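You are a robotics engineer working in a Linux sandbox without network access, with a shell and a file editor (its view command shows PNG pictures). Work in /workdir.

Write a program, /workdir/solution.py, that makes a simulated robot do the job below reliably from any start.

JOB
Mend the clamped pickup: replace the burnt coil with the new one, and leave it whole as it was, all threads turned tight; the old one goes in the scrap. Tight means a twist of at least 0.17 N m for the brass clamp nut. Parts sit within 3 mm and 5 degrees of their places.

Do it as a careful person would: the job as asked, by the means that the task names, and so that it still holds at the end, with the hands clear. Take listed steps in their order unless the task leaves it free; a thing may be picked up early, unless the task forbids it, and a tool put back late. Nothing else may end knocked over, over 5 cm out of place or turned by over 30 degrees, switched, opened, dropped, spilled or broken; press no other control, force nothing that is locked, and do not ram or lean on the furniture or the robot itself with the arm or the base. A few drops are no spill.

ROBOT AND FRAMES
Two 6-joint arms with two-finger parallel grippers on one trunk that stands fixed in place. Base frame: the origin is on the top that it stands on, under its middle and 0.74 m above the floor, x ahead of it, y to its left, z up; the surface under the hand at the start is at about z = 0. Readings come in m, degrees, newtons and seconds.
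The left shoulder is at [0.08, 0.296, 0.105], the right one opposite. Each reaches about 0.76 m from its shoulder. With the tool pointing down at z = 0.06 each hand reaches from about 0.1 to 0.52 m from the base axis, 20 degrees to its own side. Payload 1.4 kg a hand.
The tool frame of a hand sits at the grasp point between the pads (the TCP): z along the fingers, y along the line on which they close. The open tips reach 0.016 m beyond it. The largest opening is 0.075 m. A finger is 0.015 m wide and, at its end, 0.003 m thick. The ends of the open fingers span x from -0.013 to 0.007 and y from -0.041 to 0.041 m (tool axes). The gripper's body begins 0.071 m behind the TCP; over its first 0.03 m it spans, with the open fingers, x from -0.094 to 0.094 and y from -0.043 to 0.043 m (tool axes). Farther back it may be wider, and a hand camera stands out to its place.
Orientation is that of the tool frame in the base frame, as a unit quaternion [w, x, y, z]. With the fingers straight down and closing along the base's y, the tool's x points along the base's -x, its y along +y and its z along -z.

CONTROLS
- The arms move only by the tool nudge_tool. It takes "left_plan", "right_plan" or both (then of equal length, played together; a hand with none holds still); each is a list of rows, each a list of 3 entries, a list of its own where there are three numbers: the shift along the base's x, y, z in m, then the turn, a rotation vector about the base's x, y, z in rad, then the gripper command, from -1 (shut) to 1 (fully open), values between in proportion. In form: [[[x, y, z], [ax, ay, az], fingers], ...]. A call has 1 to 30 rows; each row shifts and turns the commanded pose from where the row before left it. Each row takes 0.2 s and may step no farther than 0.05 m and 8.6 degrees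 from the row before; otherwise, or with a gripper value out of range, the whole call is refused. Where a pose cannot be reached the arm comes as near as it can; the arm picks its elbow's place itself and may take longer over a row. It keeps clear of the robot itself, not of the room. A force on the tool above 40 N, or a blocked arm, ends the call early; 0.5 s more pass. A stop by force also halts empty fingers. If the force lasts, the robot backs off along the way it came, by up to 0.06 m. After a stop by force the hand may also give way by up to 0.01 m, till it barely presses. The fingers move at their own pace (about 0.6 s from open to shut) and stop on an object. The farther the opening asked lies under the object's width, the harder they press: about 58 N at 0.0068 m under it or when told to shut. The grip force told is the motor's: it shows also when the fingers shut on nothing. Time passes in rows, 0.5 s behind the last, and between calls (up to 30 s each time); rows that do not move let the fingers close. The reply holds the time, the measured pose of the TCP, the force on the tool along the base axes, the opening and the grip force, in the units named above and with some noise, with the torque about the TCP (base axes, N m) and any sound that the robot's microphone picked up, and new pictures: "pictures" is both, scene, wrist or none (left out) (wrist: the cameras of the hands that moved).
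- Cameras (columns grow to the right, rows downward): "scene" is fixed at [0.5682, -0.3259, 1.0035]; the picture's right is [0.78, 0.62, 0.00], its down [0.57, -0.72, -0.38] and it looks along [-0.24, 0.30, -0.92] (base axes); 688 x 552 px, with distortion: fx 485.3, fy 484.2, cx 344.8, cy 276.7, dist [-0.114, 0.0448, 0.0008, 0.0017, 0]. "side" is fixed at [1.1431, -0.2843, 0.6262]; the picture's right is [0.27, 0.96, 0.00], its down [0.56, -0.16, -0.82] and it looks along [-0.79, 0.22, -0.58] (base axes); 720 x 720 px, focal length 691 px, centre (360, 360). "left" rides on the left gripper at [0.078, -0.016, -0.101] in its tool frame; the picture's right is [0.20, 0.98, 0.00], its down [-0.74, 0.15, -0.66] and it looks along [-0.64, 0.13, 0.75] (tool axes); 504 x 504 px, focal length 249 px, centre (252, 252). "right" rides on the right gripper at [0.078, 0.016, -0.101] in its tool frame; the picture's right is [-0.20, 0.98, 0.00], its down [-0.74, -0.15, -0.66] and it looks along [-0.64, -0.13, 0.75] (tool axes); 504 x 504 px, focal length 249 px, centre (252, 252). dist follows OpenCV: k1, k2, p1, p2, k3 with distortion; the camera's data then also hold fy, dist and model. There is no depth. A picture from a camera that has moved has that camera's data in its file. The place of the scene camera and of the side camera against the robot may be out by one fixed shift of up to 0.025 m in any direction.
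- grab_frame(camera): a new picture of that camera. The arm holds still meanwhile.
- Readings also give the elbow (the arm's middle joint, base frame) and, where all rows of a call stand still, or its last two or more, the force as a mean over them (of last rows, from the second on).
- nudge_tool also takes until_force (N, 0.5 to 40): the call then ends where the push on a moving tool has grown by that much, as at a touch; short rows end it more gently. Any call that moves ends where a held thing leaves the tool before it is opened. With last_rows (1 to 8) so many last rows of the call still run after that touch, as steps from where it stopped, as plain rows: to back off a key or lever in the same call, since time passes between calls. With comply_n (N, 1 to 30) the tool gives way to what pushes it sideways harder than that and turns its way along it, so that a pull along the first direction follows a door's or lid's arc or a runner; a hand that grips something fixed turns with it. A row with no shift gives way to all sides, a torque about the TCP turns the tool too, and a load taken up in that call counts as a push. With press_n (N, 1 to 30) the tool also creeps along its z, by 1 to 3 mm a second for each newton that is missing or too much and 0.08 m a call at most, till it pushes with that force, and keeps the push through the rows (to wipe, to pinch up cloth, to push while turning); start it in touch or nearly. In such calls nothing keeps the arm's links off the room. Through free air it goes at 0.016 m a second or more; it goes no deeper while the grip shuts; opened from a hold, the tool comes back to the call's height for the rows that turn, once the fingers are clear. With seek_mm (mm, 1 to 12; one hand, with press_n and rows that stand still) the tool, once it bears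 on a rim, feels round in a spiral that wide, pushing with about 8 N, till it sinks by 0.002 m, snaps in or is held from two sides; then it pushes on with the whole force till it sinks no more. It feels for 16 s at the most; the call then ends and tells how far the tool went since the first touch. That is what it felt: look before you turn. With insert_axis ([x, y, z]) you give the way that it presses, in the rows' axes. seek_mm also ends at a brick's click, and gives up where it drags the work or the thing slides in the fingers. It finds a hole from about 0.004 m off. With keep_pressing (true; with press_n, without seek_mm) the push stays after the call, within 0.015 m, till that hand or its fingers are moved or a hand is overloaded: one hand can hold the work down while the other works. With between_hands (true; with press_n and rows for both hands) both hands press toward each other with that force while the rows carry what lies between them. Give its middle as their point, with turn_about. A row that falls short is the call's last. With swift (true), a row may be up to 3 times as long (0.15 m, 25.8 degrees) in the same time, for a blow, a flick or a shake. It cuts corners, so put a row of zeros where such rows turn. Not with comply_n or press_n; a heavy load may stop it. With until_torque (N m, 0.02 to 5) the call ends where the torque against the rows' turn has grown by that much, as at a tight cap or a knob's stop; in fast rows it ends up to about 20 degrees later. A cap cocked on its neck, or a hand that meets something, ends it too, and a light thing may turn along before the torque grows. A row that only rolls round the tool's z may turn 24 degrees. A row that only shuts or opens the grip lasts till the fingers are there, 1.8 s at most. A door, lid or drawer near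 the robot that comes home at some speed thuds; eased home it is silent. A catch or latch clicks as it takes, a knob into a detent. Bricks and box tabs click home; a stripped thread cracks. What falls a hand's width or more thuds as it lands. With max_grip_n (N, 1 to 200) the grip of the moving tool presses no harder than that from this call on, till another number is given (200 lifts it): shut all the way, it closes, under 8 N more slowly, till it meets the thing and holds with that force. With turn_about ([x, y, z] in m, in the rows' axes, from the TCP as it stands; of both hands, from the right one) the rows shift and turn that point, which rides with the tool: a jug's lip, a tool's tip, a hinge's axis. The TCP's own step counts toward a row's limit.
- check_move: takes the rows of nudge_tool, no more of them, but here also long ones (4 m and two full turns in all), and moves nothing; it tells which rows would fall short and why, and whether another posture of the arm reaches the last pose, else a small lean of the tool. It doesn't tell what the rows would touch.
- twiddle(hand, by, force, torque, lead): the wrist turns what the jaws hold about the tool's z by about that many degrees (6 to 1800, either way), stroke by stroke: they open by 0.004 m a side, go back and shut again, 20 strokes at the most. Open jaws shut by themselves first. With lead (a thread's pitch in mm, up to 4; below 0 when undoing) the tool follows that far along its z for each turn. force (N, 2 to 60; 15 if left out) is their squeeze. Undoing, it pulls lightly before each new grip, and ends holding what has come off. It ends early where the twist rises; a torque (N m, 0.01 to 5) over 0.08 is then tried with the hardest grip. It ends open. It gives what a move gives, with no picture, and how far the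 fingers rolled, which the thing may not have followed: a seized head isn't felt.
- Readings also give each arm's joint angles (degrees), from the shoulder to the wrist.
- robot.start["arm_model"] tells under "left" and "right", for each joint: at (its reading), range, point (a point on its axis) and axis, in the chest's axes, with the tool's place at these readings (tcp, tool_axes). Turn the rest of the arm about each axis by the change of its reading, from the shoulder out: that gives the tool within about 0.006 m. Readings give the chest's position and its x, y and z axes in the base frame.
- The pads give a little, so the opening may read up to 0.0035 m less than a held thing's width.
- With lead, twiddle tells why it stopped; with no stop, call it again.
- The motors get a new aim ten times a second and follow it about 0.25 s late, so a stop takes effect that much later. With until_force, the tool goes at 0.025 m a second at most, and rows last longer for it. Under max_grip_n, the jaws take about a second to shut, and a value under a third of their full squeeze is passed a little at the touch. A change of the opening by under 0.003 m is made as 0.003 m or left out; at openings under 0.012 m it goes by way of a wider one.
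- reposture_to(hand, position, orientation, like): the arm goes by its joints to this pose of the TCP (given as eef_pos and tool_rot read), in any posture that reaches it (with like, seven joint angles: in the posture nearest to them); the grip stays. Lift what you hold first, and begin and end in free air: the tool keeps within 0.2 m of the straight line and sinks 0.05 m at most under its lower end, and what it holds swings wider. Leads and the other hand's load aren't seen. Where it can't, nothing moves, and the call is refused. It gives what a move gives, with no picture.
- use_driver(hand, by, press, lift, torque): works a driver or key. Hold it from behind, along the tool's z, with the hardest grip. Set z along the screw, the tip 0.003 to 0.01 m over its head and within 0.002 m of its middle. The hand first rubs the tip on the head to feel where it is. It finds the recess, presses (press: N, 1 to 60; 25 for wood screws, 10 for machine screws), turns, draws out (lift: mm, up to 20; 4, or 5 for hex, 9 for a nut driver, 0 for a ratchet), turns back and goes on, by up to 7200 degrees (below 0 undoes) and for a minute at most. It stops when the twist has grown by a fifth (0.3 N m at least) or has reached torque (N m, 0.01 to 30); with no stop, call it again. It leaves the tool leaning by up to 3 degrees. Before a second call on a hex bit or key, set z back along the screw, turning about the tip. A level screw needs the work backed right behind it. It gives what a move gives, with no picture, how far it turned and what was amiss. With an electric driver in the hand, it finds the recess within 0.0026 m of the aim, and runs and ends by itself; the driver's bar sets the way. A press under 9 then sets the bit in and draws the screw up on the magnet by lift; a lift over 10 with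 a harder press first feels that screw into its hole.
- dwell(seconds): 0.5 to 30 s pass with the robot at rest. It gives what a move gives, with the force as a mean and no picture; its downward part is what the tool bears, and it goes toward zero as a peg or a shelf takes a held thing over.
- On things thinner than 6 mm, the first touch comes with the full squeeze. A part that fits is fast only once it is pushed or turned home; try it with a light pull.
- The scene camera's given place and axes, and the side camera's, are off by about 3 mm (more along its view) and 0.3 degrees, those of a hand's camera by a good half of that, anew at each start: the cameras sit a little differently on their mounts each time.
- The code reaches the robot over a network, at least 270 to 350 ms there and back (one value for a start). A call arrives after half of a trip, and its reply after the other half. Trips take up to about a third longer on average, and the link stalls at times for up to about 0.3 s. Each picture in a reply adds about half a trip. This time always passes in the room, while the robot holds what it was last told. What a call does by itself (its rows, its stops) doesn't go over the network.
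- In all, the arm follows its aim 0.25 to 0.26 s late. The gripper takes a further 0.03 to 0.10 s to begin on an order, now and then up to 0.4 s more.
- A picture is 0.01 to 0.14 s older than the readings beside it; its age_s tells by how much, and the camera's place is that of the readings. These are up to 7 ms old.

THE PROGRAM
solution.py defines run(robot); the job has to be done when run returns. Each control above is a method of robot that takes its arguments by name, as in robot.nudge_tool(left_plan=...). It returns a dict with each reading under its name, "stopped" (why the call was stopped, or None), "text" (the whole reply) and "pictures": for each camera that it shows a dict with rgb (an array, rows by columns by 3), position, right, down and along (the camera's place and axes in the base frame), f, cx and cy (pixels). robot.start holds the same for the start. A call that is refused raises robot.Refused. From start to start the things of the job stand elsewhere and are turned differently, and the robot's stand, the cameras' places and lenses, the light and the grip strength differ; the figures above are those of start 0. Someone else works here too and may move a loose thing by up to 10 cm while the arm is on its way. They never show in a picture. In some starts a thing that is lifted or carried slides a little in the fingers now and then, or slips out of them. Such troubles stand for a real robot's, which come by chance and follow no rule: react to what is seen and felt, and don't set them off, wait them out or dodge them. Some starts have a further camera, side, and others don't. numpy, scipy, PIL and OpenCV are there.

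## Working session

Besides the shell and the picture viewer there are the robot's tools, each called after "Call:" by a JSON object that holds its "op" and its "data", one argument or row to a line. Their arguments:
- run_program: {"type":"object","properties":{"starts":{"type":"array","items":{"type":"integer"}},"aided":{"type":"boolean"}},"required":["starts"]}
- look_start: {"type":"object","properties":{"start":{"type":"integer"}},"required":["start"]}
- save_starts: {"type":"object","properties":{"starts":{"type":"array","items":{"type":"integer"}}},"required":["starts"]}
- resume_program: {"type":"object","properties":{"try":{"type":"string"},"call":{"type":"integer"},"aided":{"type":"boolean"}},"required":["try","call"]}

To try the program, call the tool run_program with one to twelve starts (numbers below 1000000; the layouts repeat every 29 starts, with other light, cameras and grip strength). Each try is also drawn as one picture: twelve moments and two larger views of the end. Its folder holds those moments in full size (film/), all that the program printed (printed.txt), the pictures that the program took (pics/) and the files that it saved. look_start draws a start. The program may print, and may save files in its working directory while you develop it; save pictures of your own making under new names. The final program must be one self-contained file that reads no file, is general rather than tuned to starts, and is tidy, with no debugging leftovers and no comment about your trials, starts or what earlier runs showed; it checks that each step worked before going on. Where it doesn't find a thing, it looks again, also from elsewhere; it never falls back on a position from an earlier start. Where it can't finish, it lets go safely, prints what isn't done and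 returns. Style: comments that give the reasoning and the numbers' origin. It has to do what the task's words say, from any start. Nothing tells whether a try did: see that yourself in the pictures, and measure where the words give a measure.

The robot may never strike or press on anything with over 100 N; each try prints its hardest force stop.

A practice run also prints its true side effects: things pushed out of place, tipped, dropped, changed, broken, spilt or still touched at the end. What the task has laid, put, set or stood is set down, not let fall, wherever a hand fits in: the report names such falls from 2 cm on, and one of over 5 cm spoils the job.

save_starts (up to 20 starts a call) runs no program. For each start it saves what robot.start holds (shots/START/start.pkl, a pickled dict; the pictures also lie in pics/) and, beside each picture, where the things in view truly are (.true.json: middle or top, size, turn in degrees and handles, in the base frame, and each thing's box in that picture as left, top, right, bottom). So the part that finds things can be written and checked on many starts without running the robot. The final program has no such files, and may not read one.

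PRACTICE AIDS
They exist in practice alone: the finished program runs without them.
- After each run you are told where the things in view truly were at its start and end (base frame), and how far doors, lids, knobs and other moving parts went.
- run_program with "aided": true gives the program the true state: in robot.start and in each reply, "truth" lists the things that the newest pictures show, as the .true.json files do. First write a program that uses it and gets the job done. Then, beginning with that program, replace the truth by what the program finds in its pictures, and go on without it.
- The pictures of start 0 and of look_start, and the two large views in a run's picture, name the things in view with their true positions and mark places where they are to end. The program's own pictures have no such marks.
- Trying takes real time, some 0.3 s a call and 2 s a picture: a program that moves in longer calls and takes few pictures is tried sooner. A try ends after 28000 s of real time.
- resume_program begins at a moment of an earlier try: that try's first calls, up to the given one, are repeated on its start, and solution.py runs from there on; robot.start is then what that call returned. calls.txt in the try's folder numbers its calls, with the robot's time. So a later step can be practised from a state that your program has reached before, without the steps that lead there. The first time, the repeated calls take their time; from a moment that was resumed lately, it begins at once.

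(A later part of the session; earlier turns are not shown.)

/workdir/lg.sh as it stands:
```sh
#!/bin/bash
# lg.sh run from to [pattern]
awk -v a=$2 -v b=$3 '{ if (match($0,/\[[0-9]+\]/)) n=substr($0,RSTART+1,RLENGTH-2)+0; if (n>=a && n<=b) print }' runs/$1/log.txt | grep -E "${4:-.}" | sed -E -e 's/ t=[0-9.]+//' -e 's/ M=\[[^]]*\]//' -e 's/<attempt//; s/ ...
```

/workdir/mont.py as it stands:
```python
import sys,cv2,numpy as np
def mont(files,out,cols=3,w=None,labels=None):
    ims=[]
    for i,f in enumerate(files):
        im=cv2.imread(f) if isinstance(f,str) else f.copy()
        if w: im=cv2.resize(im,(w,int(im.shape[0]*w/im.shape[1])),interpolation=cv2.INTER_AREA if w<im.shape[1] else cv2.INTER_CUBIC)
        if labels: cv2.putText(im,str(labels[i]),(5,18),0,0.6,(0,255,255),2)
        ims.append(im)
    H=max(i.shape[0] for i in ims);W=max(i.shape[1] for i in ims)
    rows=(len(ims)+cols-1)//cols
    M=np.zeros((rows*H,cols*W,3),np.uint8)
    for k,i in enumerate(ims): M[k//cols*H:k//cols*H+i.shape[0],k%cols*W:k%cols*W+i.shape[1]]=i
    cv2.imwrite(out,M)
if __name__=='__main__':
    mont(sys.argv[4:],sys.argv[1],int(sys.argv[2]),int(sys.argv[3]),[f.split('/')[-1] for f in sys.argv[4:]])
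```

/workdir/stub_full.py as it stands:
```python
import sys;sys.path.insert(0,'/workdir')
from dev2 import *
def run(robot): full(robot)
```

```bash
cd /workdir && cp stub_full.py solution.py
```

```text
(no output)
```

Call:
{"op": "run_program", "data": {
  "starts": [90,91,96,97,99,100,101,103,105]
}}

```text
start 90: the program ran to its end; ended at 1792 s after 942 calls; force stops 0; side effects: none; picture: runs/029_start90/film.png
truly, at the start (base frame, m): potting jig middle [0.266, 0.361, 0.033], turned -109.0 degrees; magnet plate middle [0.266, 0.361, 0.028], turned -109.0 degrees; new coil middle [0.223, 0.071, 0.016], turned -89.0 degrees; cream pickup cover middle [0.266, 0.361, 0.034], turned -109.0 degrees; blue clamp bar middle [0.266, 0.361, 0.048], turned -109.0 degrees; brass clamp nut middle [0.286, 0.42, 0.059], turned -109.0 degrees; brass clamp nut middle [0.247, 0.302, 0.059], turned -109.0 degrees; scrap top [0.344, -0.291, 0.004], turned -108.0 degrees; scrap tray middle [0.344, -0.291, 0.013], turned -108.0 degrees; coil board middle [0.305, -0.043, 0.005], turned -88.0 degrees; pickup leaflet middle [0.646, 0.078, 0.133], turned -86.0 degrees; blue cloth middle [0.366, 0.643, 0.019], its own corners [[0.316, 0.63, 0.001], [0.378, 0.555, 0.001], [0.385, 0.576, 0.063], [0.406, 0.781, 0.001]], 24% lying open
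truly, at the end (base frame, m): potting jig middle [0.266, 0.361, 0.033], turned -109.0 degrees; magnet plate middle [0.266, 0.362, 0.028], turned -109.0 degrees; new coil middle [0.266, 0.362, 0.031], turned 71.0 degrees; cream pickup cover middle [0.266, 0.361, 0.034], turned -110.0 degrees; blue clamp bar middle [0.266, 0.36, 0.047], turned -109.0 degrees; brass clamp nut middle [0.286, 0.42, 0.058], turned -126.0 degrees; brass clamp nut middle [0.245, 0.303, 0.058], turned -136.0 degrees; burnt coil middle [0.351, -0.291, 0.011], turned -115.0 degrees; scrap top [0.346, -0.292, 0.004], turned -108.0 degrees; scrap tray middle [0.346, -0.292, 0.013], turned -108.0 degrees; coil board middle [0.305, -0.043, 0.005], turned -88.0 degrees; pickup leaflet middle [0.646, 0.078, 0.133], turned -86.0 degrees; blue cloth middle [0.366, 0.643, 0.019], its own corners [[0.316, 0.63, 0.001], [0.378, 0.555, 0.001], [0.385, 0.576, 0.063], [0.406, 0.781, 0.001]], 24% lying open
done

start 91: the program ran to its end; ended at 1792 s after 893 calls; force stops 0; side effects: none; picture: runs/029_start91/film.png
truly, at the start (base frame, m): potting jig middle [0.285, 0.254, 0.033], turned -128.0 degrees; magnet plate middle [0.285, 0.254, 0.028], turned -128.0 degrees; new coil middle [0.286, 0.097, 0.007], turned -127.0 degrees; cream pickup cover middle [0.285, 0.254, 0.034], turned -128.0 degrees; blue clamp bar middle [0.285, 0.254, 0.048], turned -128.0 degrees; brass clamp nut middle [0.323, 0.303, 0.059], turned -128.0 degrees; brass clamp nut middle [0.247, 0.205, 0.059], turned -128.0 degrees; scrap top [0.355, -0.381, 0.004], turned -88.0 degrees; scrap tray middle [0.355, -0.381, 0.013], turned -88.0 degrees; coil board middle [0.298, -0.135, 0.005],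 turned -81.0 degrees; blue cloth middle [0.366, 0.543, 0.019], its own corners [[0.316, 0.53, 0.001], [0.378, 0.455, 0.001], [0.385, 0.476, 0.063], [0.406, 0.681, 0.001]], 24% lying open; pickup leaflet middle [0.604, 0.051, 0.133], turned -83.0 degrees; grey t-shirt middle [0.115, 0.556, 0.041], its own corners (two of the hem, then the upper outer ends) [[-0.021, 0.6, 0.002], [0.115, 0.574, 0.001], [0.029, 0.479, 0.003], [0.045, 0.635, 0.001]], the middle of its top edge [0.254, 0.547, 0.009], 13% lying open
truly, at the end (base frame, m): potting jig middle [0.285, 0.254, 0.033], turned -128.0 degrees; magnet plate middle [0.286, 0.254, 0.028], turned -128.0 degrees; cream pickup cover middle [0.287, 0.254, 0.034], turned -128.0 degrees; blue clamp bar middle [0.286, 0.254, 0.047], turned -128.0 degrees; brass clamp nut middle [0.324, 0.303, 0.058], turned -131.0 degrees; brass clamp nut middle [0.247, 0.205, 0.058], turned -94.0 degrees; burnt coil middle [0.365, -0.381, 0.011], turned 91.0 degrees; scrap top [0.363, -0.379, 0.004], turned -87.0 degrees; scrap tray middle [0.363, -0.379, 0.013], turned -87.0 degrees; coil board middle [0.298, -0.135, 0.005], turned -81.0 degrees; blue cloth middle [0.366, 0.543, 0.019], its own corners [[0.316, 0.53, 0.001], [0.378, 0.455, 0.001], [0.385, 0.476, 0.063], [0.406, 0.681, 0.001]], 24% lying open; pickup leaflet middle [0.604, 0.051, 0.133], turned -83.0 degrees; grey t-shirt middle [0.115, 0.556, 0.041], its own corners (two of the hem, then the upper outer ends) [[-0.021, 0.6, 0.002], [0.115, 0.574, 0.001], [0.029, 0.479, 0.003], [0.045, 0.635, 0.001]], the middle of its top edge [0.254, 0.547, 0.009], 13% lying open
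done

start 96: the program ran to its end; ended at 2176 s after 1347 calls; force stops 0; side effects: none; picture: runs/029_start96/film.png
truly, at the start (base frame, m): potting jig middle [0.192, 0.206, 0.033], turned -78.0 degrees; magnet plate middle [0.192, 0.206, 0.028], turned -78.0 degrees; new coil middle [0.167, -0.127, 0.016], turned 126.0 degrees; cream pickup cover middle [0.192, 0.206, 0.034], turned -78.0 degrees; blue clamp bar middle [0.192, 0.206, 0.048], turned -78.0 degrees; brass clamp nut middle [0.179, 0.267, 0.059], turned -78.0 degrees; brass clamp nut middle [0.205, 0.146, 0.059], turned -78.0 degrees; scrap top [0.39, -0.318, 0.004], turned -70.0 degrees; scrap tray middle [0.39, -0.318, 0.013], turned -70.0 degrees; pickup leaflet middle [0.57, 0.03, 0.133], turned -79.0 degrees; coil board middle [0.239, -0.05, 0.005], turned -86.0 degrees; blue cloth middle [0.316, 0.593, 0.019], its own corners [[0.266, 0.58, 0.001], [0.328, 0.505, 0.001], [0.335, 0.526, 0.063], [0.356, 0.731, 0.001]], 24% lying open
truly, at the end (base frame, m): potting jig middle [0.194, 0.207, 0.033], turned -79.0 degrees; magnet plate middle [0.195, 0.208, 0.028], turned -79.0 degrees; new coil middle [0.195, 0.208, 0.031], turned 101.0 degrees; cream pickup cover middle [0.196, 0.209, 0.034], turned -78.0 degrees; blue clamp bar middle [0.195, 0.208, 0.047], turned -79.0 degrees; brass clamp nut middle [0.182, 0.268, 0.059], turned 161.0 degrees; brass clamp nut middle [0.206, 0.146, 0.058], turned -52.0 degrees; burnt coil middle [0.396, -0.316, 0.011], turned 116.0 degrees; scrap top [0.393, -0.315, 0.004], turned -70.0 degrees; scrap tray middle [0.393, -0.315, 0.013], turned -70.0 degrees; pickup leaflet middle [0.57, 0.03, 0.133], turned -79.0 degrees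; coil board middle [0.239, -0.05, 0.005], turned -86.0 degrees; blue cloth middle [0.316, 0.593, 0.019], its own corners [[0.266, 0.58, 0.001], [0.328, 0.505, 0.001], [0.335, 0.526, 0.063], [0.356, 0.731, 0.001]], 24% lying open
done

start 97: the program ran to its end; ended at 905 s after 500 calls; force stops 1, the hardest at 40 N; side effects: none; picture: runs/029_start97/film.png
truly, at the start (base frame, m): potting jig middle [0.204, 0.176, 0.033], turned -124.0 degrees; magnet plate middle [0.204, 0.176, 0.028], turned -124.0 degrees; new coil middle [0.257, -0.134, 0.016], turned 178.0 degrees; cream pickup cover middle [0.204, 0.176, 0.034], turned -124.0 degrees; blue clamp bar middle [0.204, 0.176, 0.048], turned -124.0 degrees; brass clamp nut middle [0.239, 0.227, 0.059], turned -124.0 degrees; brass clamp nut middle [0.17, 0.125, 0.059], turned -124.0 degrees; scrap top [0.405, -0.354, 0.004], turned -90.0 degrees; scrap tray middle [0.405, -0.354, 0.013], turned -90.0 degrees; coil board middle [0.302, -0.1, 0.005], turned -102.0 degrees; blue cloth middle [0.366, 0.543, 0.019], its own corners [[0.316, 0.53, 0.001], [0.378, 0.455, 0.001], [0.385, 0.476, 0.063], [0.406, 0.681, 0.001]], 24% lying open; pickup leaflet middle [0.611, 0.092, 0.133], turned -83.0 degrees; grey t-shirt middle [0.115, 0.556, 0.041], its own corners (two of the hem, then the upper outer ends) [[-0.021, 0.6, 0.002], [0.115, 0.574, 0.001], [0.029, 0.479, 0.003], [0.045, 0.635, 0.001]], the middle of its top edge [0.254, 0.547, 0.009], 13% lying open
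truly, at the end (base frame, m): potting jig middle [0.204, 0.177, 0.033], turned -124.0 degrees; magnet plate middle [0.204, 0.176, 0.028], turned -124.0 degrees; new coil middle [0.204, 0.177, 0.032], turned 56.0 degrees; cream pickup cover middle [0.071, 0.151, 0.009], turned -134.0 degrees; blue clamp bar middle [0.306, 0.134, 0.005], turned -101.0 degrees; brass clamp nut middle [0.262, 0.298, 0.006], turned 84.0 degrees; brass clamp nut middle [0.157, 0.044, 0.006], turned 97.0 degrees; burnt coil middle [0.367, 0.148, 0.007], turned -101.0 degrees; scrap top [0.405, -0.354, 0.004], turned -90.0 degrees; scrap tray middle [0.405, -0.354, 0.013], turned -90.0 degrees; coil board middle [0.302, -0.1, 0.005], turned -102.0 degrees; blue cloth middle [0.366, 0.543, 0.019], its own corners [[0.316, 0.53, 0.001], [0.378, 0.455, 0.001], [0.385, 0.476, 0.063], [0.406, 0.681, 0.001]], 24% lying open; pickup leaflet middle [0.611, 0.092, 0.133], turned -83.0 degrees; grey t-shirt middle [0.115, 0.556, 0.041], its own corners (two of the hem, then the upper outer ends) [[-0.021, 0.6, 0.002], [0.115, 0.574, 0.001], [0.029, 0.479, 0.003], [0.045, 0.635, 0.001]], the middle of its top edge [0.254, 0.547, 0.009], 13% lying open
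Trying again: the left hand was stopped on its way.
Trying again: the left hand was stopped short of its aim.
Trying again: the right hand was stopped short of its aim.
Trying again: the right hand was stopped short of its aim.
Trying again: the right hand was stopped short of its aim.
Trying again: the right hand was stopped short of its aim.
FAILED fitting the cover Mishap('the right hand was stopped short of its aim')

start 99: the program ran to its end; ended at 1949 s after 1050 calls; force stops 0; side effects: none; picture: runs/029_start99/film.png
truly, at the start (base frame, m): potting jig middle [0.313, 0.27, 0.033], turned -112.0 degrees; magnet plate middle [0.313, 0.27, 0.028], turned -112.0 degrees; new coil middle [0.29, 0.109, 0.013], turned 15.0 degrees; cream pickup cover middle [0.313, 0.27, 0.034], turned -112.0 degrees; blue clamp bar middle [0.313, 0.27, 0.048], turned -112.0 degrees; brass clamp nut middle [0.336, 0.328, 0.059], turned -112.0 degrees; brass clamp nut middle [0.29, 0.213, 0.059], turned -112.0 degrees; scrap top [0.417, -0.264, 0.004], turned -89.0 degrees; scrap tray middle [0.417, -0.264, 0.013], turned -89.0 degrees; pickup leaflet middle [0.62, 0.077, 0.133], turned -97.0 degrees; coil board middle [0.295, -0.03, 0.005], turned -90.0 degrees; blue cloth middle [0.366, 0.643, 0.019], its own corners [[0.316, 0.63, 0.001], [0.378, 0.555, 0.001], [0.385, 0.576, 0.063], [0.406, 0.781, 0.001]], 24% lying open
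truly, at the end (base frame, m): potting jig middle [0.313, 0.27, 0.033], turned -112.0 degrees; magnet plate middle [0.314, 0.269, 0.028], turned -112.0 degrees; cream pickup cover middle [0.312, 0.268, 0.034], turned -112.0 degrees; blue clamp bar middle [0.314, 0.269, 0.047], turned -112.0 degrees; brass clamp nut middle [0.336, 0.328, 0.058], turned -114.0 degrees; brass clamp nut middle [0.29, 0.213, 0.058], turned -69.0 degrees; burnt coil middle [0.415, -0.266, 0.011], turned -100.0 degrees; scrap top [0.415, -0.264, 0.004], turned -89.0 degrees; scrap tray middle [0.415, -0.264, 0.013], turned -89.0 degrees; pickup leaflet middle [0.62, 0.077, 0.133], turned -97.0 degrees; coil board middle [0.295, -0.03, 0.005], turned -90.0 degrees; blue cloth middle [0.366, 0.643, 0.019], its own corners [[0.316, 0.63, 0.001], [0.378, 0.555, 0.001], [0.385, 0.576, 0.063], [0.406, 0.781, 0.001]], 24% lying open
Trying again: the clamp bar slipped out of the fingers.
done

start 100: the program ran to its end; ended at 1837 s after 920 calls; force stops 0; side effects: none; picture: runs/029_start100/film.png
truly, at the start (base frame, m): potting jig middle [0.237, 0.123, 0.033], turned -130.0 degrees; magnet plate middle [0.237, 0.123, 0.028], turned -130.0 degrees; new coil middle [0.245, -0.166, 0.016], turned 142.0 degrees; cream pickup cover middle [0.237, 0.123, 0.034], turned -130.0 degrees; blue clamp bar middle [0.237, 0.123, 0.048], turned -130.0 degrees; brass clamp nut middle [0.277, 0.171, 0.059], turned -130.0 degrees; brass clamp nut middle [0.198, 0.076, 0.059], turned -130.0 degrees; scrap top [0.411, -0.396, 0.004], turned -100.0 degrees; scrap tray middle [0.411, -0.396, 0.013], turned -100.0 degrees; coil board middle [0.297, -0.15, 0.005], turned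 -90.0 degrees; blue cloth middle [0.366, 0.543, 0.019], its own corners [[0.316, 0.53, 0.001], [0.378, 0.455, 0.001], [0.385, 0.476, 0.063], [0.406, 0.681, 0.001]], 24% lying open; pickup leaflet middle [0.63, 0.064, 0.133], turned -88.0 degrees; grey t-shirt middle [0.115, 0.556, 0.041], its own corners (two of the hem, then the upper outer ends) [[-0.021, 0.6, 0.002], [0.115, 0.574, 0.001], [0.029, 0.479, 0.003], [0.045, 0.635, 0.001]], the middle of its top edge [0.254, 0.547, 0.009], 13% lying open
truly, at the end (base frame, m): potting jig middle [0.236, 0.124, 0.033], turned -130.0 degrees; magnet plate middle [0.236, 0.124, 0.028], turned -130.0 degrees; cream pickup cover middle [0.237, 0.124, 0.034], turned -130.0 degrees; blue clamp bar middle [0.237, 0.124, 0.047], turned -130.0 degrees; brass clamp nut middle [0.276, 0.172, 0.058], turned -90.0 degrees; brass clamp nut middle [0.197, 0.076, 0.058], turned -67.0 degrees; burnt coil middle [0.412, -0.396, 0.011], turned 90.0 degrees; scrap top [0.411, -0.395, 0.004], turned -100.0 degrees; scrap tray middle [0.411, -0.395, 0.013], turned -100.0 degrees; coil board middle [0.297, -0.15, 0.005], turned -90.0 degrees; blue cloth middle [0.366, 0.543, 0.019], its own corners [[0.316, 0.53, 0.001], [0.378, 0.455, 0.001], [0.385, 0.476, 0.063], [0.406, 0.681, 0.001]], 24% lying open; pickup leaflet middle [0.63, 0.064, 0.133], turned -88.0 degrees; grey t-shirt middle [0.115, 0.556, 0.041], its own corners (two of the hem, then the upper outer ends) [[-0.021, 0.6, 0.002], [0.115, 0.574, 0.001], [0.029, 0.479, 0.003], [0.045, 0.635, 0.001]], the middle of its top edge [0.254, 0.547, 0.009], 13% lying open
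Trying again: the right hand was stopped on its way.
Trying again: the new coil slipped out of the fingers.
done

start 101: the program ran to its end; ended at 1659 s after 827 calls; force stops 0; side effects: none; picture: runs/029_start101/film.png
truly, at the start (base frame, m): potting jig middle [0.286, 0.309, 0.033], turned -85.0 degrees; magnet plate middle [0.286, 0.309, 0.028], turned -85.0 degrees; new coil middle [0.252, 0.058, 0.016], turned 12.0 degrees; cream pickup cover middle [0.286, 0.309, 0.034], turned -85.0 degrees; blue clamp bar middle [0.286, 0.309, 0.048], turned -85.0 degrees; brass clamp nut middle [0.281, 0.37, 0.059], turned -85.0 degrees; brass clamp nut middle [0.291, 0.247, 0.059], turned -85.0 degrees; scrap top [0.302, -0.204, 0.004], turned -92.0 degrees; scrap tray middle [0.302, -0.204, 0.013], turned -92.0 degrees; pickup leaflet middle [0.568, 0.199, 0.133], turned -78.0 degrees; coil board middle [0.247, 0.042, 0.005], turned -105.0 degrees; blue cloth middle [0.316, 0.693, 0.019], its own corners [[0.266, 0.68, 0.001], [0.328, 0.605, 0.001], [0.335, 0.626, 0.063], [0.356, 0.831, 0.001]], 24% lying open
truly, at the end (base frame, m): potting jig middle [0.286, 0.309, 0.033], turned -86.0 degrees; magnet plate middle [0.287, 0.309, 0.028], turned -86.0 degrees; new coil middle [0.287, 0.31, 0.031], turned -85.0 degrees; cream pickup cover middle [0.286, 0.311, 0.034], turned -85.0 degrees; blue clamp bar middle [0.287, 0.31, 0.047], turned -86.0 degrees; brass clamp nut middle [0.282, 0.371, 0.058], turned -77.0 degrees; brass clamp nut middle [0.291, 0.247, 0.058], turned -82.0 degrees; burnt coil middle [0.305, -0.201, 0.011], turned -94.0 degrees; scrap top [0.302, -0.204, 0.004], turned -92.0 degrees; scrap tray middle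 [0.302, -0.204, 0.013], turned -92.0 degrees; pickup leaflet middle [0.568, 0.199, 0.133], turned -78.0 degrees; coil board middle [0.247, 0.042, 0.005], turned -105.0 degrees; blue cloth middle [0.316, 0.693, 0.019], its own corners [[0.266, 0.68, 0.001], [0.328, 0.605, 0.001], [0.335, 0.626, 0.063], [0.356, 0.831, 0.001]], 24% lying open
done

start 103: the program ran to its end; ended at 208 s after 227 calls; force stops 0; side effects: none; picture: runs/029_start103/film.png
truly, at the start (base frame, m): potting jig middle [0.219, 0.247, 0.033], turned -38.0 degrees; magnet plate middle [0.219, 0.247, 0.028], turned -38.0 degrees; new coil middle [0.229, 0.036, 0.016], turned 35.0 degrees; cream pickup cover middle [0.219, 0.247, 0.034], turned -38.0 degrees; blue clamp bar middle [0.219, 0.247, 0.048], turned -38.0 degrees; brass clamp nut middle [0.17, 0.285, 0.059], turned -38.0 degrees; brass clamp nut middle [0.268, 0.208, 0.059], turned -38.0 degrees; scrap top [0.273, -0.234, 0.004], turned -83.0 degrees; pickup leaflet middle [0.563, 0.205, 0.133], turned -84.0 degrees; scrap tray middle [0.273, -0.234, 0.013], turned -83.0 degrees; coil board middle [0.243, 0.0, 0.005], turned -90.0 degrees; blue cloth middle [0.316, 0.693, 0.019], its own corners [[0.266, 0.68, 0.001], [0.328, 0.605, 0.001], [0.335, 0.626, 0.063], [0.356, 0.831, 0.001]], 24% lying open
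truly, at the end (base frame, m): potting jig middle [0.219, 0.247, 0.033], turned -38.0 degrees; magnet plate middle [0.219, 0.247, 0.028], turned -38.0 degrees; new coil middle [0.229, 0.036, 0.016], turned 35.0 degrees; cream pickup cover middle [0.219, 0.247, 0.034], turned -38.0 degrees; blue clamp bar middle [0.219, 0.247, 0.048], turned -38.0 degrees; brass clamp nut middle [0.17, 0.285, 0.059], turned -38.0 degrees; brass clamp nut middle [0.268, 0.208, 0.059], turned -38.0 degrees; scrap top [0.273, -0.234, 0.004], turned -83.0 degrees; pickup leaflet middle [0.563, 0.205, 0.133], turned -84.0 degrees; scrap tray middle [0.273, -0.234, 0.013], turned -83.0 degrees; coil board middle [0.243, 0.0, 0.005], turned -90.0 degrees; blue cloth middle [0.316, 0.693, 0.019], its own corners [[0.266, 0.68, 0.001], [0.328, 0.605, 0.001], [0.335, 0.626, 0.063], [0.356, 0.831, 0.001]], 24% lying open
Trying again: there is no room to turn a nut.
Trying again: there is no room to turn a nut.
Trying again: there is no room to turn a nut.
Trying again: there is no room to turn a nut.
Trying again: there is no room to turn a nut.
FAILED finding the jig Mishap('there is no room to turn a nut')

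start 105: the program ran to its end; ended at 1610 s after 809 calls; force stops 0; side effects: none; picture: runs/029_start105/film.png
truly, at the start (base frame, m): potting jig middle [0.252, 0.267, 0.033], turned -117.0 degrees; magnet plate middle [0.252, 0.267, 0.028], turned -117.0 degrees; new coil middle [0.232, 0.02, 0.013], turned -146.0 degrees; cream pickup cover middle [0.252, 0.267, 0.034], turned -117.0 degrees; blue clamp bar middle [0.252, 0.267, 0.048], turned -117.0 degrees; brass clamp nut middle [0.28, 0.323, 0.059], turned -117.0 degrees; brass clamp nut middle [0.225, 0.212, 0.059], turned -117.0 degrees; scrap top [0.433, -0.372, 0.004], turned -76.0 degrees; scrap tray middle [0.433, -0.372, 0.013], turned -76.0 degrees; coil board middle [0.298, -0.125, 0.005], turned -92.0 degrees; blue cloth middle [0.366, 0.543, 0.019], its own corners [[0.316, 0.53, 0.001], [0.378, 0.455, 0.001], [0.385, 0.476, 0.063], [0.406, 0.681, 0.001]], 24% lying open; pickup leaflet middle [0.626, 0.034, 0.133], turned -91.0 degrees; grey t-shirt middle [0.115, 0.556, 0.041], its own corners (two of the hem, then the upper outer ends) [[-0.021, 0.6, 0.002], [0.115, 0.574, 0.001], [0.029, 0.479, 0.003], [0.045, 0.635, 0.001]], the middle of its top edge [0.254, 0.547, 0.009], 13% lying open
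truly, at the end (base frame, m): potting jig middle [0.253, 0.267, 0.033], turned -116.0 degrees; magnet plate middle [0.253, 0.267, 0.028], turned -116.0 degrees; cream pickup cover middle [0.253, 0.268, 0.034], turned -116.0 degrees; blue clamp bar middle [0.253, 0.266, 0.047], turned -116.0 degrees; brass clamp nut middle [0.28, 0.323, 0.058], turned -99.0 degrees; brass clamp nut middle [0.225, 0.212, 0.058], turned -85.0 degrees; burnt coil middle [0.43, -0.37, 0.011], turned 112.0 degrees; scrap top [0.433, -0.372, 0.004], turned -76.0 degrees; scrap tray middle [0.433, -0.372, 0.013], turned -76.0 degrees; coil board middle [0.298, -0.125, 0.005], turned -92.0 degrees; blue cloth middle [0.366, 0.543, 0.019], its own corners [[0.316, 0.53, 0.001], [0.378, 0.455, 0.001], [0.385, 0.476, 0.063], [0.406, 0.681, 0.001]], 24% lying open; pickup leaflet middle [0.626, 0.034, 0.133], turned -91.0 degrees; grey t-shirt middle [0.115, 0.556, 0.041], its own corners (two of the hem, then the upper outer ends) [[-0.021, 0.6, 0.002], [0.115, 0.574, 0.001], [0.029, 0.479, 0.003], [0.045, 0.635, 0.001]], the middle of its top edge [0.254, 0.547, 0.009], 13% lying open
done
```

```bash
cd /workdir && grep -n "=== state\|MISHAP" runs/029_start97/log.txt | head -30; echo; grep -n "check" runs/029_start103/log.txt | head -40 | cut -c1-330
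```

```text
19:=== state 23 0 finding the jig
125:=== state 116 1 taking off the clamp nut
231:=== state 209 2 taking off the clamp nut
247:=== state 226 3 taking off the clamp bar
258:      MISHAP the left hand was stopped on its way
268:=== state 249 4 taking off the cover
284:=== state 266 5 taking off the burnt coil
342:=== state 320 6 fitting the new coil
378:      MISHAP the left hand was stopped short of its aim
405:      MISHAP the right hand was stopped short of its aim
432:      MISHAP the right hand was stopped short of its aim
459:      MISHAP the right hand was stopped short of its aim
486:      MISHAP the right hand was stopped short of its aim
513:      MISHAP the right hand was stopped short of its aim

11:[15] check left hand would fall short: row 2, 3, 4, 5, 6, 7, 8, 10, 11, 12, 13, 14, 15, 16, 17, 18, 19, 20, 21, 22, 23, 24 (row 2: the arm would meet the robot's body; short by 0.021 m and 43.0 degrees; no clear posture reaches the last pose from here; it does with the tool turned by [-4.0, 30.0, -1.0] degrees
12:[16] check left hand would fall short: row 2 (row 2: the arm would meet the robot's body; short by 0.021 m and 43.0 degrees; no clear posture reaches the last pose from here; it does with the tool turned by [16.0, 25.0, -1.0] degrees about the base axes)
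13:[17] check left hand would fall short: row 2 (row 2: the arm would meet the robot's body; short by 0.018 m and 33.0 degrees; no clear posture reaches the last pose from here; it does with the tool turned by [6.0, 14.0, -1.0] degrees about the base axes)
14:[18] check left hand would fall short: row 2 (row 2: the arm would meet the robot's body; short by 0.015 m and 25.0 degrees; no clear posture reaches the last pose from here; it does with the tool turned by [3.0, 15.0, -1.0] degrees about the base axes)
15:[19] check left hand would fall short: row 2 (row 2: the arm would meet the robot's body; short by 0.011 m and 18.0 degrees; no clear posture reaches the last pose from here; it does with the tool turned by [0.0, 15.0, -1.0] degrees about the base axes)
16:[20] check left hand would fall short: row 2 (row 2: the arm would meet the robot's body; short by 0.008 m and 11.0 degrees; no clear posture reaches the last pose from here; it does with the tool turned by [-2.0, 15.0, -1.0] degrees about the base axes)
17:[21] check left hand would fall short: row 2 (row 2: the arm would meet the robot's body; short by 0.004 m and 5.0 degrees; no clear posture reaches the last pose from here; it does with the tool turned by [-5.0, 14.0, -1.0] degrees about the base axes)
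18:[22] check left hand would fall short: row 2 (row 2: the arm would meet the robot's body; short by 0.03 m and 34.0 degrees; another posture of the arm reaches the last pose)
19:[23] check left hand would fall short: row 2 (row 2: the arm would meet the robot's body; short by 0.029 m and 30.0 degrees; another posture of the arm reaches the last pose)
20:[24] check left hand would fall short: row 2 (row 2: the arm would meet the robot's body; short by 0.026 m and 24.0 degrees; no clear posture reaches the last pose from here; it does with the tool turned by [-11.0, 10.0, -1.0] degrees about the base axes)
21:[25] check left hand would fall short: row 2 (row 2: the arm would meet the robot's body; short by 0.022 m and 19.0 degrees; no clear posture reaches the last pose from here; it does with the tool turned by [-3.0, 15.0, -1.0] degrees about the base axes)
22:[26] check left hand would fall short: row 2 (row 2: the arm would meet the robot's body; short by 0.018 m and 13.0 degrees; no clear posture reaches the last pose from here; it does with the tool turned by [-6.0, 14.0, -1.0] degrees about the base axes)
23:[27] check left hand would fall short: row 2 (row 2: the arm would meet the robot's body; short by 0.012 m and 8.0 degrees; no clear posture reaches the last pose from here; it does with the tool turned by [13.0, 8.0, 0.0] degrees about the base axes)
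24:[28] check left hand would fall short: row 2 (row 2: the arm would meet the robot's body; short by 0.006 m and 3.0 degrees; no clear posture reaches the last pose from here; it does with the tool turned by [0.0, 15.0, -1.0] degrees about the base axes)
25:[33] check left hand would fall short: row 2 (row 2: the arm would meet the robot's body; short by 0.012 m and 3.0 degrees; no clear posture reaches the last pose from here; it does with the tool turned by [-11.0, 10.0, -1.0] degrees about the base axes)
26:[34] check left hand would fall short: row 2 (row 2: the arm would meet the robot's body; short by 0.016 m and 3.0 degrees; no clear posture reaches the last pose from here; it does with the tool turned by [-3.0, 15.0, -1.0] degrees about the base axes)
27:[35] check left hand would fall short: row 2 (row 2: the arm would meet the robot's body; short by 0.017 m and 2.0 degrees; no clear posture reaches the last pose from here; it does with the tool turned by [-12.0, 28.0, -1.0] degrees about the base axes)
28:[36] check left hand would fall short: row 2 (row 2: the arm would meet the robot's body; short by 0.016 m and 0.0 degrees; no clear posture reaches the last pose from here; it does with the tool turned by [-16.0, 25.0, -1.0] degrees about the base axes)
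29:[37] check left hand would fall short: row 2 (row 2: the arm would meet the robot's body; short by 0.017 m and 1.0 degrees; no clear posture reaches the last pose from here; it does with the tool turned by [-21.0, 22.0, -1.0] degrees about the base axes)
30:[38] check left hand would fall short: row 2 (row 2: the arm would meet the robot's body; short by 0.022 m and 3.0 degrees; no clear posture reaches the last pose from here; it does with the tool turned by [-4.0, 30.0, -1.0] degrees about the base axes)
42:[52] check left hand would fall short: row 2, 3, 4, 5, 6, 7, 8, 10, 11, 12, 13, 14, 15, 16, 17, 18, 19, 20, 21, 22, 23, 24 (row 2: the arm would meet the robot's body; short by 0.02 m and 41.0 degrees; no clear posture reaches the last pose from here; it does with the tool turned by [-5.0, 30.0, -1.0] degrees 
43:[53] check left hand would fall short: row 2 (row 2: the arm would meet the robot's body; short by 0.02 m and 41.0 degrees; no clear posture reaches the last pose from here; it does with the tool turned by [15.0, 26.0, -1.0] degrees about the base axes)
44:[54] check left hand would fall short: row 2 (row 2: the arm would meet the robot's body; short by 0.017 m and 32.0 degrees; no clear posture reaches the last pose from here; it does with the tool turned by [5.0, 14.0, -1.0] degrees about the base axes)
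45:[55] check left hand would fall short: row 2 (row 2: the arm would meet the robot's body; short by 0.014 m and 24.0 degrees; no clear posture reaches the last pose from here; it does with the tool turned by [3.0, 15.0, -1.0] degrees about the base axes)
46:[56] check left hand would fall short: row 2 (row 2: the arm would meet the robot's body; short by 0.011 m and 17.0 degrees; no clear posture reaches the last pose from here; it does with the tool turned by [0.0, 15.0, -1.0] degrees about the base axes)
47:[57] check left hand would fall short: row 2 (row 2: the arm would meet the robot's body; short by 0.008 m and 10.0 degrees; no clear posture reaches the last pose from here; it does with the tool turned by [-2.0, 15.0, -1.0] degrees about the base axes)
48:[58] check left hand would fall short: row 2 (row 2: the arm would meet the robot's body; short by 0.003 m and 4.0 degrees; no clear posture reaches the last pose from here; it does with the tool turned by [-5.0, 14.0, -1.0] degrees about the base axes)
49:[59] check left hand would fall short: row 2 (row 2: the arm would meet the robot's body; short by 0.028 m and 32.0 degrees; another posture of the arm reaches the last pose)
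50:[60] check left hand would fall short: row 2 (row 2: the arm would meet the robot's body; short by 0.028 m and 29.0 degrees; another posture of the arm reaches the last pose)
51:[61] check left hand would fall short: row 2 (row 2: the arm would meet the robot's body; short by 0.025 m and 23.0 degrees; no clear posture reaches the last pose from here; it does with the tool turned by [-11.0, 10.0, -1.0] degrees about the base axes)
52:[62] check left hand would fall short: row 2 (row 2: the arm would meet the robot's body; short by 0.021 m and 18.0 degrees; no clear posture reaches the last pose from here; it does with the tool turned by [-4.0, 15.0, -1.0] degrees about the base axes)
53:[63] check left hand would fall short: row 2 (row 2: the arm would meet the robot's body; short by 0.017 m and 13.0 degrees; no clear posture reaches the last pose from here; it does with the tool turned by [-6.0, 14.0, -1.0] degrees about the base axes)
54:[64] check left hand would fall short: row 2 (row 2: the arm would meet the robot's body; short by 0.012 m and 8.0 degrees; no clear posture reaches the last pose from here; it does with the tool turned by [3.0, 15.0, 0.0] degrees about the base axes)
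55:[65] check left hand would fall short: row 2 (row 2: the arm would meet the robot's body; short by 0.005 m and 3.0 degrees; no clear posture reaches the last pose from here; it does with the tool turned by [0.0, 15.0, 0.0] degrees about the base axes)
56:[70] check left hand would fall short: row 2 (row 2: the arm would meet the robot's body; short by 0.009 m and 2.0 degrees; no clear posture reaches the last pose from here; it does with the tool turned by [-11.0, 10.0, -1.0] degrees about the base axes)
57:[71] check left hand would fall short: row 2 (row 2: the arm would meet the robot's body; short by 0.014 m and 2.0 degrees; no clear posture reaches the last pose from here; it does with the tool turned by [-4.0, 15.0, 0.0] degrees about the base axes)
58:[72] check left hand would fall short: row 2 (row 2: the arm would meet the robot's body; short by 0.014 m and 1.0 degrees; no clear posture reaches the last pose from here; it does with the tool turned by [5.0, 14.0, 0.0] degrees about the base axes)
59:[73] check left hand would fall short: row 2 (row 2: the arm would meet the robot's body; short by 0.013 m and 0.0 degrees; no clear posture reaches the last pose from here; it does with the tool turned by [3.0, 15.0, 0.0] degrees about the base axes)
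60:[74] check left hand would fall short: row 2 (row 2: the arm would meet the robot's body; short by 0.015 m and 1.0 degrees; no clear posture reaches the last pose from here; it does with the tool turned by [-21.0, 22.0, -1.0] degrees about the base axes)
61:[75] check left hand would fall short: row 2 (row 2: the arm would meet the robot's body; short by 0.021 m and 3.0 degrees; no clear posture reaches the last pose from here; it does with the tool turned by [-5.0, 30.0, -1.0] degrees about the base axes)
```

```bash
cd /workdir && W=260 ./lg.sh 029_start97 226 250 | cut -c1-260; echo ....; W=300 ./lg.sh 029_start97 320 385 | head -62
```

```text
 [226] see clamp bar 1.16 at [313.4 135.2 -0.9] yaw 79.0 tilt 0.7
=== state 226 3 taking off the clamp bar
[228] travel<take<take_off l p=[206.7 186.6 95.9] F=[-0.1, -0.2, 0.5] w=0.0603 j7=-71.8 el=124.4
 [229] see jig 0.94 at [211.8 178.2 0.4] yaw 56.4 tilt 0.2
[230] settle<take<take_off l p=[207.2 184.7 67.9] F=[-0.4, 0.0, 0.9] w=0.0603 j7=-72.6 el=129.8
 [231] see jig 0.91 at [211.8 178.3 0.2] yaw 56.6 tilt 0.3
[232] settle<take<take_off l p=[206.1 184.9 43.4] F=[0.0, -0.4, 1.7] w=0.0603 j7=-72.6 el=134.6
[233] shut<take<take_off l p=[205.6 184.6 43.4] F=[-0.1, 0.2, 0.1] w=0.0372 j7=-72.3 el=134.7
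[234] lift<take<take_off l p=[205.6 183. 58.6] F=[0.1, 0.3, -0.5] w=0.0372 j7=-72.4 el=131.7
 [235] held cover 0.88 at [210.7 176.9 41.2] yaw 55.9 tilt 0.6
 [235] see jig 0.88 at [211.7 177.9 -0.4] yaw 56.4 tilt 0.2
[238] travel<park<take_off l p=[ 74.9 157.7 63. ] F=[0.4, -0.6, -1.6] w=0.0372 j7=-31.0 el=134.5 stops so far: 1, the hardest at 40 N STOP11 force on the t
 MISHAP the left hand was stopped on its way
[239] clear_hands<recover l p=[ 74.4 158.2 104.6] F=[0.6, 0.0, -2.1] w=0.0372 j7=-30.9 el=125.8 stops so far: 1, the hardest at 40 N
[242] travel<park<recover l p=[ 75.5 157.9 46.1] F=[-0.8, 0.3, 1.3] w=0.0372 j7=-31.3 el=137.8 stops so far: 1, the hardest at 40 N
 [243] held cover 0.88 at [ 77.8 151. 29.3] yaw 56.2 tilt 20.1
[244] touch_down<park<recover l p=[ 74.4 158.2 30.9] F=[0.0, -2.0, 0.9] w=0.0372 j7=-35.3 el=144.2 left hand out of reach, approached as far as the arm can: row 7 (row 7: the arm would meet the robot's body; short by 0.003 m and 2.0 degrees) stops so far: 1, t
[245] touch_down<park<recover l p=[ 74.4 158.2 30.9] F=[0.0, -1.9, 0.5] w=0.0372 j7=-35.3 el=144.2 left hand out of reach, approached as far as the arm can: row 2 (row 2: the arm would meet the robot's body; short by 0.003 m and 2.0 degrees) stops so far: 1, t
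[246] touch_down<park<recover l p=[ 74.4 158.2 30.9] F=[0.6, -1.9, -0.2] w=0.0372 j7=-35.3 el=144.2 stops so far: 1, the hardest at 40 N
[247] open<let_go<park l p=[ 74.7 159.2 31. ] F=[-0.5, -1.0, 0.2] w=0.0603 j7=-35.4 el=144.3 stops so far: 1, the hardest at 40 N
[248] let_go<park<recover l p=[ 75.6 162.7 70. ] F=[-0.6, 0.0, -1.8] w=0.0603 j7=-35.7 el=136.7 stops so far: 1, the hardest at 40 N
 [249] see cover 0.95 at [ 79.3 150.6 2. ] yaw 46.4 tilt 0.3
=== state 249 4 taking off the cover
....
 [320] see jig 0.93 at [211.6 178.2 -0.1] yaw 56.5 tilt 0.2
 [320] fitted new coil 0.99 at [211.4 178.8 25.9] yaw -123.6 tilt 0.1 rel [ 0.4 0.5 26.1 -0. -0.2 179.9]
=== state 320 6 fitting the new coil
[321] check left hand would fall short: row 3 (row 3: the arm would meet the robot's body; short by 0.051 m and 0.0 degrees; no clear posture reaches the last pose from here; it does with the tool turned by [10.0, 11.0, 0.0] degrees about the base axes)
[322] check left hand would fall short: row 2, 3 (row 2: the arm would meet the robot's body; short by 0.019 m and 6.0 degrees; no clear posture reaches the last pose from here; it does with the tool turned by [-22.0, 20.0, 0.0] degrees about the base axes)
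[323] check left hand would fall short: row 3 (row 3: the arm would meet the robot's body; short by 0.045 m and 0.0 degrees; no clear posture reaches the last pose from here)
[324] check left hand would fall short: row 3 (row 3: the arm would meet the robot's body; short by 0.07 m and 0.0 degrees; no clear posture reaches the last pose from here)
[325] check left hand would fall short: row 3 (row 3: the arm would meet the robot's body; short by 0.053 m and 0.0 degrees; no clear posture reaches the last pose from here)
[326] check left hand would fall short: row 3 (row 3: the arm would meet the robot's body; short by 0.081 m and 1.0 degrees; no clear posture reaches the last pose from here)
[327] check left hand would fall short: row 3 (row 3: the arm would meet the robot's body; short by 0.048 m and 0.0 degrees; no clear posture reaches the last pose from here)
[328] check left hand would fall short: row 3 (row 3: the arm would meet the robot's body; short by 0.04 m and 0.0 degrees; no clear posture reaches the last pose from here; it does with the tool turned by [10.0, 11.0, 0.0] degrees about the base axes)
[329] check left hand would fall short: row 1, 2, 3 (row 1: the arm would meet the robot's body; short by 0.02 m and 15.0 degrees; no clear posture reaches the last pose from here)
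[330] check left hand would fall short: row 3 (row 3: the arm would meet the robot's body; short by 0.038 m and 0.0 degrees; no clear posture reaches the last pose from here)
[331] check left hand would fall short: row 3 (row 3: the arm would meet the robot's body; short by 0.035 m and 0.0 degrees; no clear posture reaches the last pose from here; it does with the tool turned by [20.0, 22.0, 0.0] degrees about the base axes)
[332] check left hand would fall short: row 2, 3 (row 2: the arm would meet the robot's body; short by 0.003 m and 5.0 degrees; no clear posture reaches the last pose from here)
[333] check left hand would fall short: row 3 (row 3: the arm would meet the robot's body; short by 0.052 m and 0.0 degrees; no clear posture reaches the last pose from here)
[334] check left hand would fall short: row 2, 3 (row 2: the arm would meet the robot's body; short by 0.024 m and 7.0 degrees; no clear posture reaches the last pose from here; it does with the tool turned by [-14.0, 0.0, -6.0] degrees about the base axes)
[335] check left hand would fall short: row 3 (row 3: the arm would meet the robot's body; short by 0.044 m and 0.0 degrees; no clear posture reaches the last pose from here)
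[336] check left hand would fall short: row 3 (row 3: the arm would meet the robot's body; short by 0.025 m and 0.0 degrees; no clear posture reaches the last pose from here; it does with the tool turned by [20.0, 22.0, 0.0] degrees about the base axes)
[338] check left hand would fall short: row 3 (row 3: the arm would meet the robot's body; short by 0.051 m and 0.0 degrees; no clear posture reaches the last pose from here; it does with the tool turned by [10.0, 11.0, 0.0] degrees about the base axes)
[339] check left hand would fall short: row 2, 3 (row 2: the arm would meet the robot's body; short by 0.019 m and 6.0 degrees; no clear posture reaches the last pose from here; it does with the tool turned by [-22.0, 20.0, 0.0] degrees about the base axes)
[340] check left hand would fall short: row 3 (row 3: the arm would meet the robot's body; short by 0.045 m and 0.0 degrees; no clear posture reaches the last pose from here)
[341] check left hand would fall short: row 3 (row 3: the arm would meet the robot's body; short by 0.07 m and 0.0 degrees; no clear posture reaches the last pose from here)
[342] check left hand would fall short: row 3 (row 3: the arm would meet the robot's body; short by 0.053 m and 0.0 degrees; no clear posture reaches the last pose from here)
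[343] check left hand would fall short: row 3 (row 3: the arm would meet the robot's body; short by 0.081 m and 1.0 degrees; no clear posture reaches the last pose from here)
[344] check left hand would fall short: row 3 (row 3: the arm would meet the robot's body; short by 0.048 m and 0.0 degrees; no clear posture reaches the last pose from here)
[345] check left hand would fall short: row 3 (row 3: the arm would meet the robot's body; short by 0.04 m and 0.0 degrees; no clear posture reaches the last pose from here; it does with the tool turned by [10.0, 11.0, 0.0] degrees about the base axes)
[346] check left hand would fall short: row 1, 2, 3 (row 1: the arm would meet the robot's body; short by 0.02 m and 15.0 degrees; no clear posture reaches the last pose from here)
[347] check left hand would fall short: row 3 (row 3: the arm would meet the robot's body; short by 0.038 m and 0.0 degrees; no clear posture reaches the last pose from here)
[348] check left hand would fall short: row 3 (row 3: the arm would meet the robot's body; short by 0.035 m and 0.0 degrees; no clear posture reaches the last pose from here; it does with the tool turned by [20.0, 22.0, 0.0] degrees about the base axes)
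[349] check left hand would fall short: row 2, 3 (row 2: the arm would meet the robot's body; short by 0.003 m and 5.0 degrees; no clear posture reaches the last pose from here)
[350] check left hand would fall short: row 3 (row 3: the arm would meet the robot's body; short by 0.052 m and 0.0 degrees; no clear posture reaches the last pose from here)
[351] check left hand would fall short: row 2, 3 (row 2: the arm would meet the robot's body; short by 0.024 m and 7.0 degrees; no clear posture reaches the last pose from here; it does with the tool turned by [-14.0, 0.0, -6.0] degrees about the base axes)
[352] check left hand would fall short: row 3 (row 3: the arm would meet the robot's body; short by 0.044 m and 0.0 degrees; no clear posture reaches the last pose from here)
[353] check left hand would fall short: row 3 (row 3: the arm would meet the robot's body; short by 0.025 m and 0.0 degrees; no clear posture reaches the last pose from here; it does with the tool turned by [20.0, 22.0, 0.0] degrees about the base axes)
[355] travel<take<fetch l p=[ 80.5 157.2 78.5] F=[0.2, -1.6, 2.1] w=0.0603 j7=-48.1 el=126.4 stops so far: 1, the hardest at 40 N
 [356] see cover 1.07 at [ 79.3 152.3 2.5] yaw 46.1 tilt 0.1
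[357] settle<take<fetch l p=[ 79.3 158.7 69.8] F=[0.2, -2.0, 1.0] w=0.0603 j7=-46.7 el=129.4 left hand out of reach, approached as far as the arm can: row 2 (row 2: the arm would meet the robot's body; short by 0.011 m and 4.0 degrees) stops so far: 1, the hardest at 40 N
 MISHAP the left hand was stopped short of its aim
[358] clear_hands<recover l p=[ 79.9 158.1 105.3] F=[0.2, 0.0, -1.2] w=0.0603 j7=-46.8 el=122.3 stops so far: 1, the hardest at 40 N
[359] check left hand would fall short: row 3 (row 3: the arm would meet the robot's body; short by 0.053 m and 0.0 degrees; no clear posture reaches the last pose from here)
[360] check left hand would fall short: row 2, 3 (row 2: the arm would meet the robot's body; short by 0.011 m and 11.0 degrees; no clear posture reaches the last pose from here; it does with the tool turned by [-3.0, 28.0, 11.0] degrees about the base axes)
[361] check left hand would fall short: row 3 (row 3: the arm would meet the robot's body; short by 0.053 m and 0.0 degrees; no clear posture reaches the last pose from here)
[362] check left hand would fall short: row 3 (row 3: the arm would meet the robot's body; short by 0.058 m and 0.0 degrees; no clear posture reaches the last pose from here)
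[363] check left hand would fall short: row 2, 3 (row 2: the arm would meet the robot's body; short by 0.005 m and 9.0 degrees; no clear posture reaches the last pose from here)
[364] check left hand would fall short: row 3 (row 3: the arm would meet the robot's body; short by 0.055 m and 0.0 degrees; no clear posture reaches the last pose from here)
[365] check left hand would fall short: row 3 (row 3: the arm would meet the robot's body; short by 0.054 m and 0.0 degrees; no clear posture reaches the last pose from here)
[366] check left hand would fall short: row 3 (row 3: the arm would meet the robot's body; short by 0.038 m and 0.0 degrees; no clear posture reaches the last pose from here)
[367] check left hand would fall short: row 2, 3 (row 2: the arm would meet the robot's body; short by 0.006 m and 12.0 degrees; no clear posture reaches the last pose from here)
[368] check left hand would fall short: row 3 (row 3: the arm would meet the robot's body; short by 0.046 m and 0.0 degrees; no clear posture reaches the last pose from here)
[369] check left hand would fall short: row 2, 3 (row 2: the arm would meet the robot's body; short by 0.014 m and 14.0 degrees; no clear posture reaches the last pose from here; it does with the tool turned by [4.0, -28.0, -9.0] degrees about the base axes)
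[370] check left hand would fall short: row 3 (row 3: the arm would meet the robot's body; short by 0.045 m and 0.0 degrees; no clear posture reaches the last pose from here)
[371] check left hand would fall short: row 2, 3 (row 2: the arm would meet the robot's body; short by 0.003 m and 5.0 degrees; no clear posture reaches the last pose from here)
[372] check left hand would fall short: row 3 (row 3: the arm would meet the robot's body; short by 0.029 m and 0.0 degrees; no clear posture reaches the last pose from here; it does with the tool turned by [20.0, 22.0, 0.0] degrees about the base axes)
[373] check left hand would fall short: row 3 (row 3: the arm would meet the robot's body; short by 0.056 m and 0.0 degrees; no clear posture reaches the last pose from here)
[374] check left hand would fall short: row 3 (row 3: the arm would meet the robot's body; short by 0.057 m and 0.0 degrees; no clear posture reaches the last pose from here)
[375] check left hand would fall short: row 2, 3 (row 2: the arm would meet the robot's body; short by 0.006 m and 12.0 degrees; no clear posture reaches the last pose from here)
[376] check left hand would fall short: row 3 (row 3: the arm would meet the robot's body; short by 0.04 m and 0.0 degrees; no clear posture reaches the last pose from here)
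[377] travel<send_home<make_way l p=[398. 296. 132.5] F=[-2.5, 0.3, -2.4] w=0.0603 j7=0.5 el=72.7 stops so far: 1, the hardest at 40 N
[380] travel<take<fetch r p=[ 70.9 144.9 72.4] F=[-0.1, 0.3, 0.7] w=0.06 j7=42.1 el=85.7 stops so far: 1, the hardest at 40 N
 [381] see cover 0.89 at [ 64.6 153.2 9.3] yaw 45.8 tilt 3.6
[382] settle<take<fetch r p=[ 61.7 144.8 53.1] F=[-0.1, 0.7, 1.5] w=0.06 j7=44.4 el=89.8 stops so far: 1, the hardest at 40 N
```

```bash
cd /workdir && ls runs/029_start97/dbg/*map* && python3 mont.py v/m.png 2 700 $(ls runs/029_start97/dbg/*map* | sed -n '4,5p') runs/029_start97/film/$(ls runs/029_start97/film | sed -n 8p) runs/029_start97/film/$(ls runs/029_start97/film | sed -n 11p); ls runs/029_start97/film
```

```text
runs/029_start97/dbg/0109_map.png
runs/029_start97/dbg/0202_map.png
runs/029_start97/dbg/0219_map.png
runs/029_start97/dbg/0236_map.png
runs/029_start97/dbg/0240_map.png
runs/029_start97/dbg/0259_map.png
runs/029_start97/dbg/0279_map.png
00_0s.png
01_36s.png
02_63s.png
03_112s.png
04_169s.png
05_247s.png
06_315s.png
07_444s.png
08_603s.png
09_706s.png
10_784s.png
11_905s.png
```

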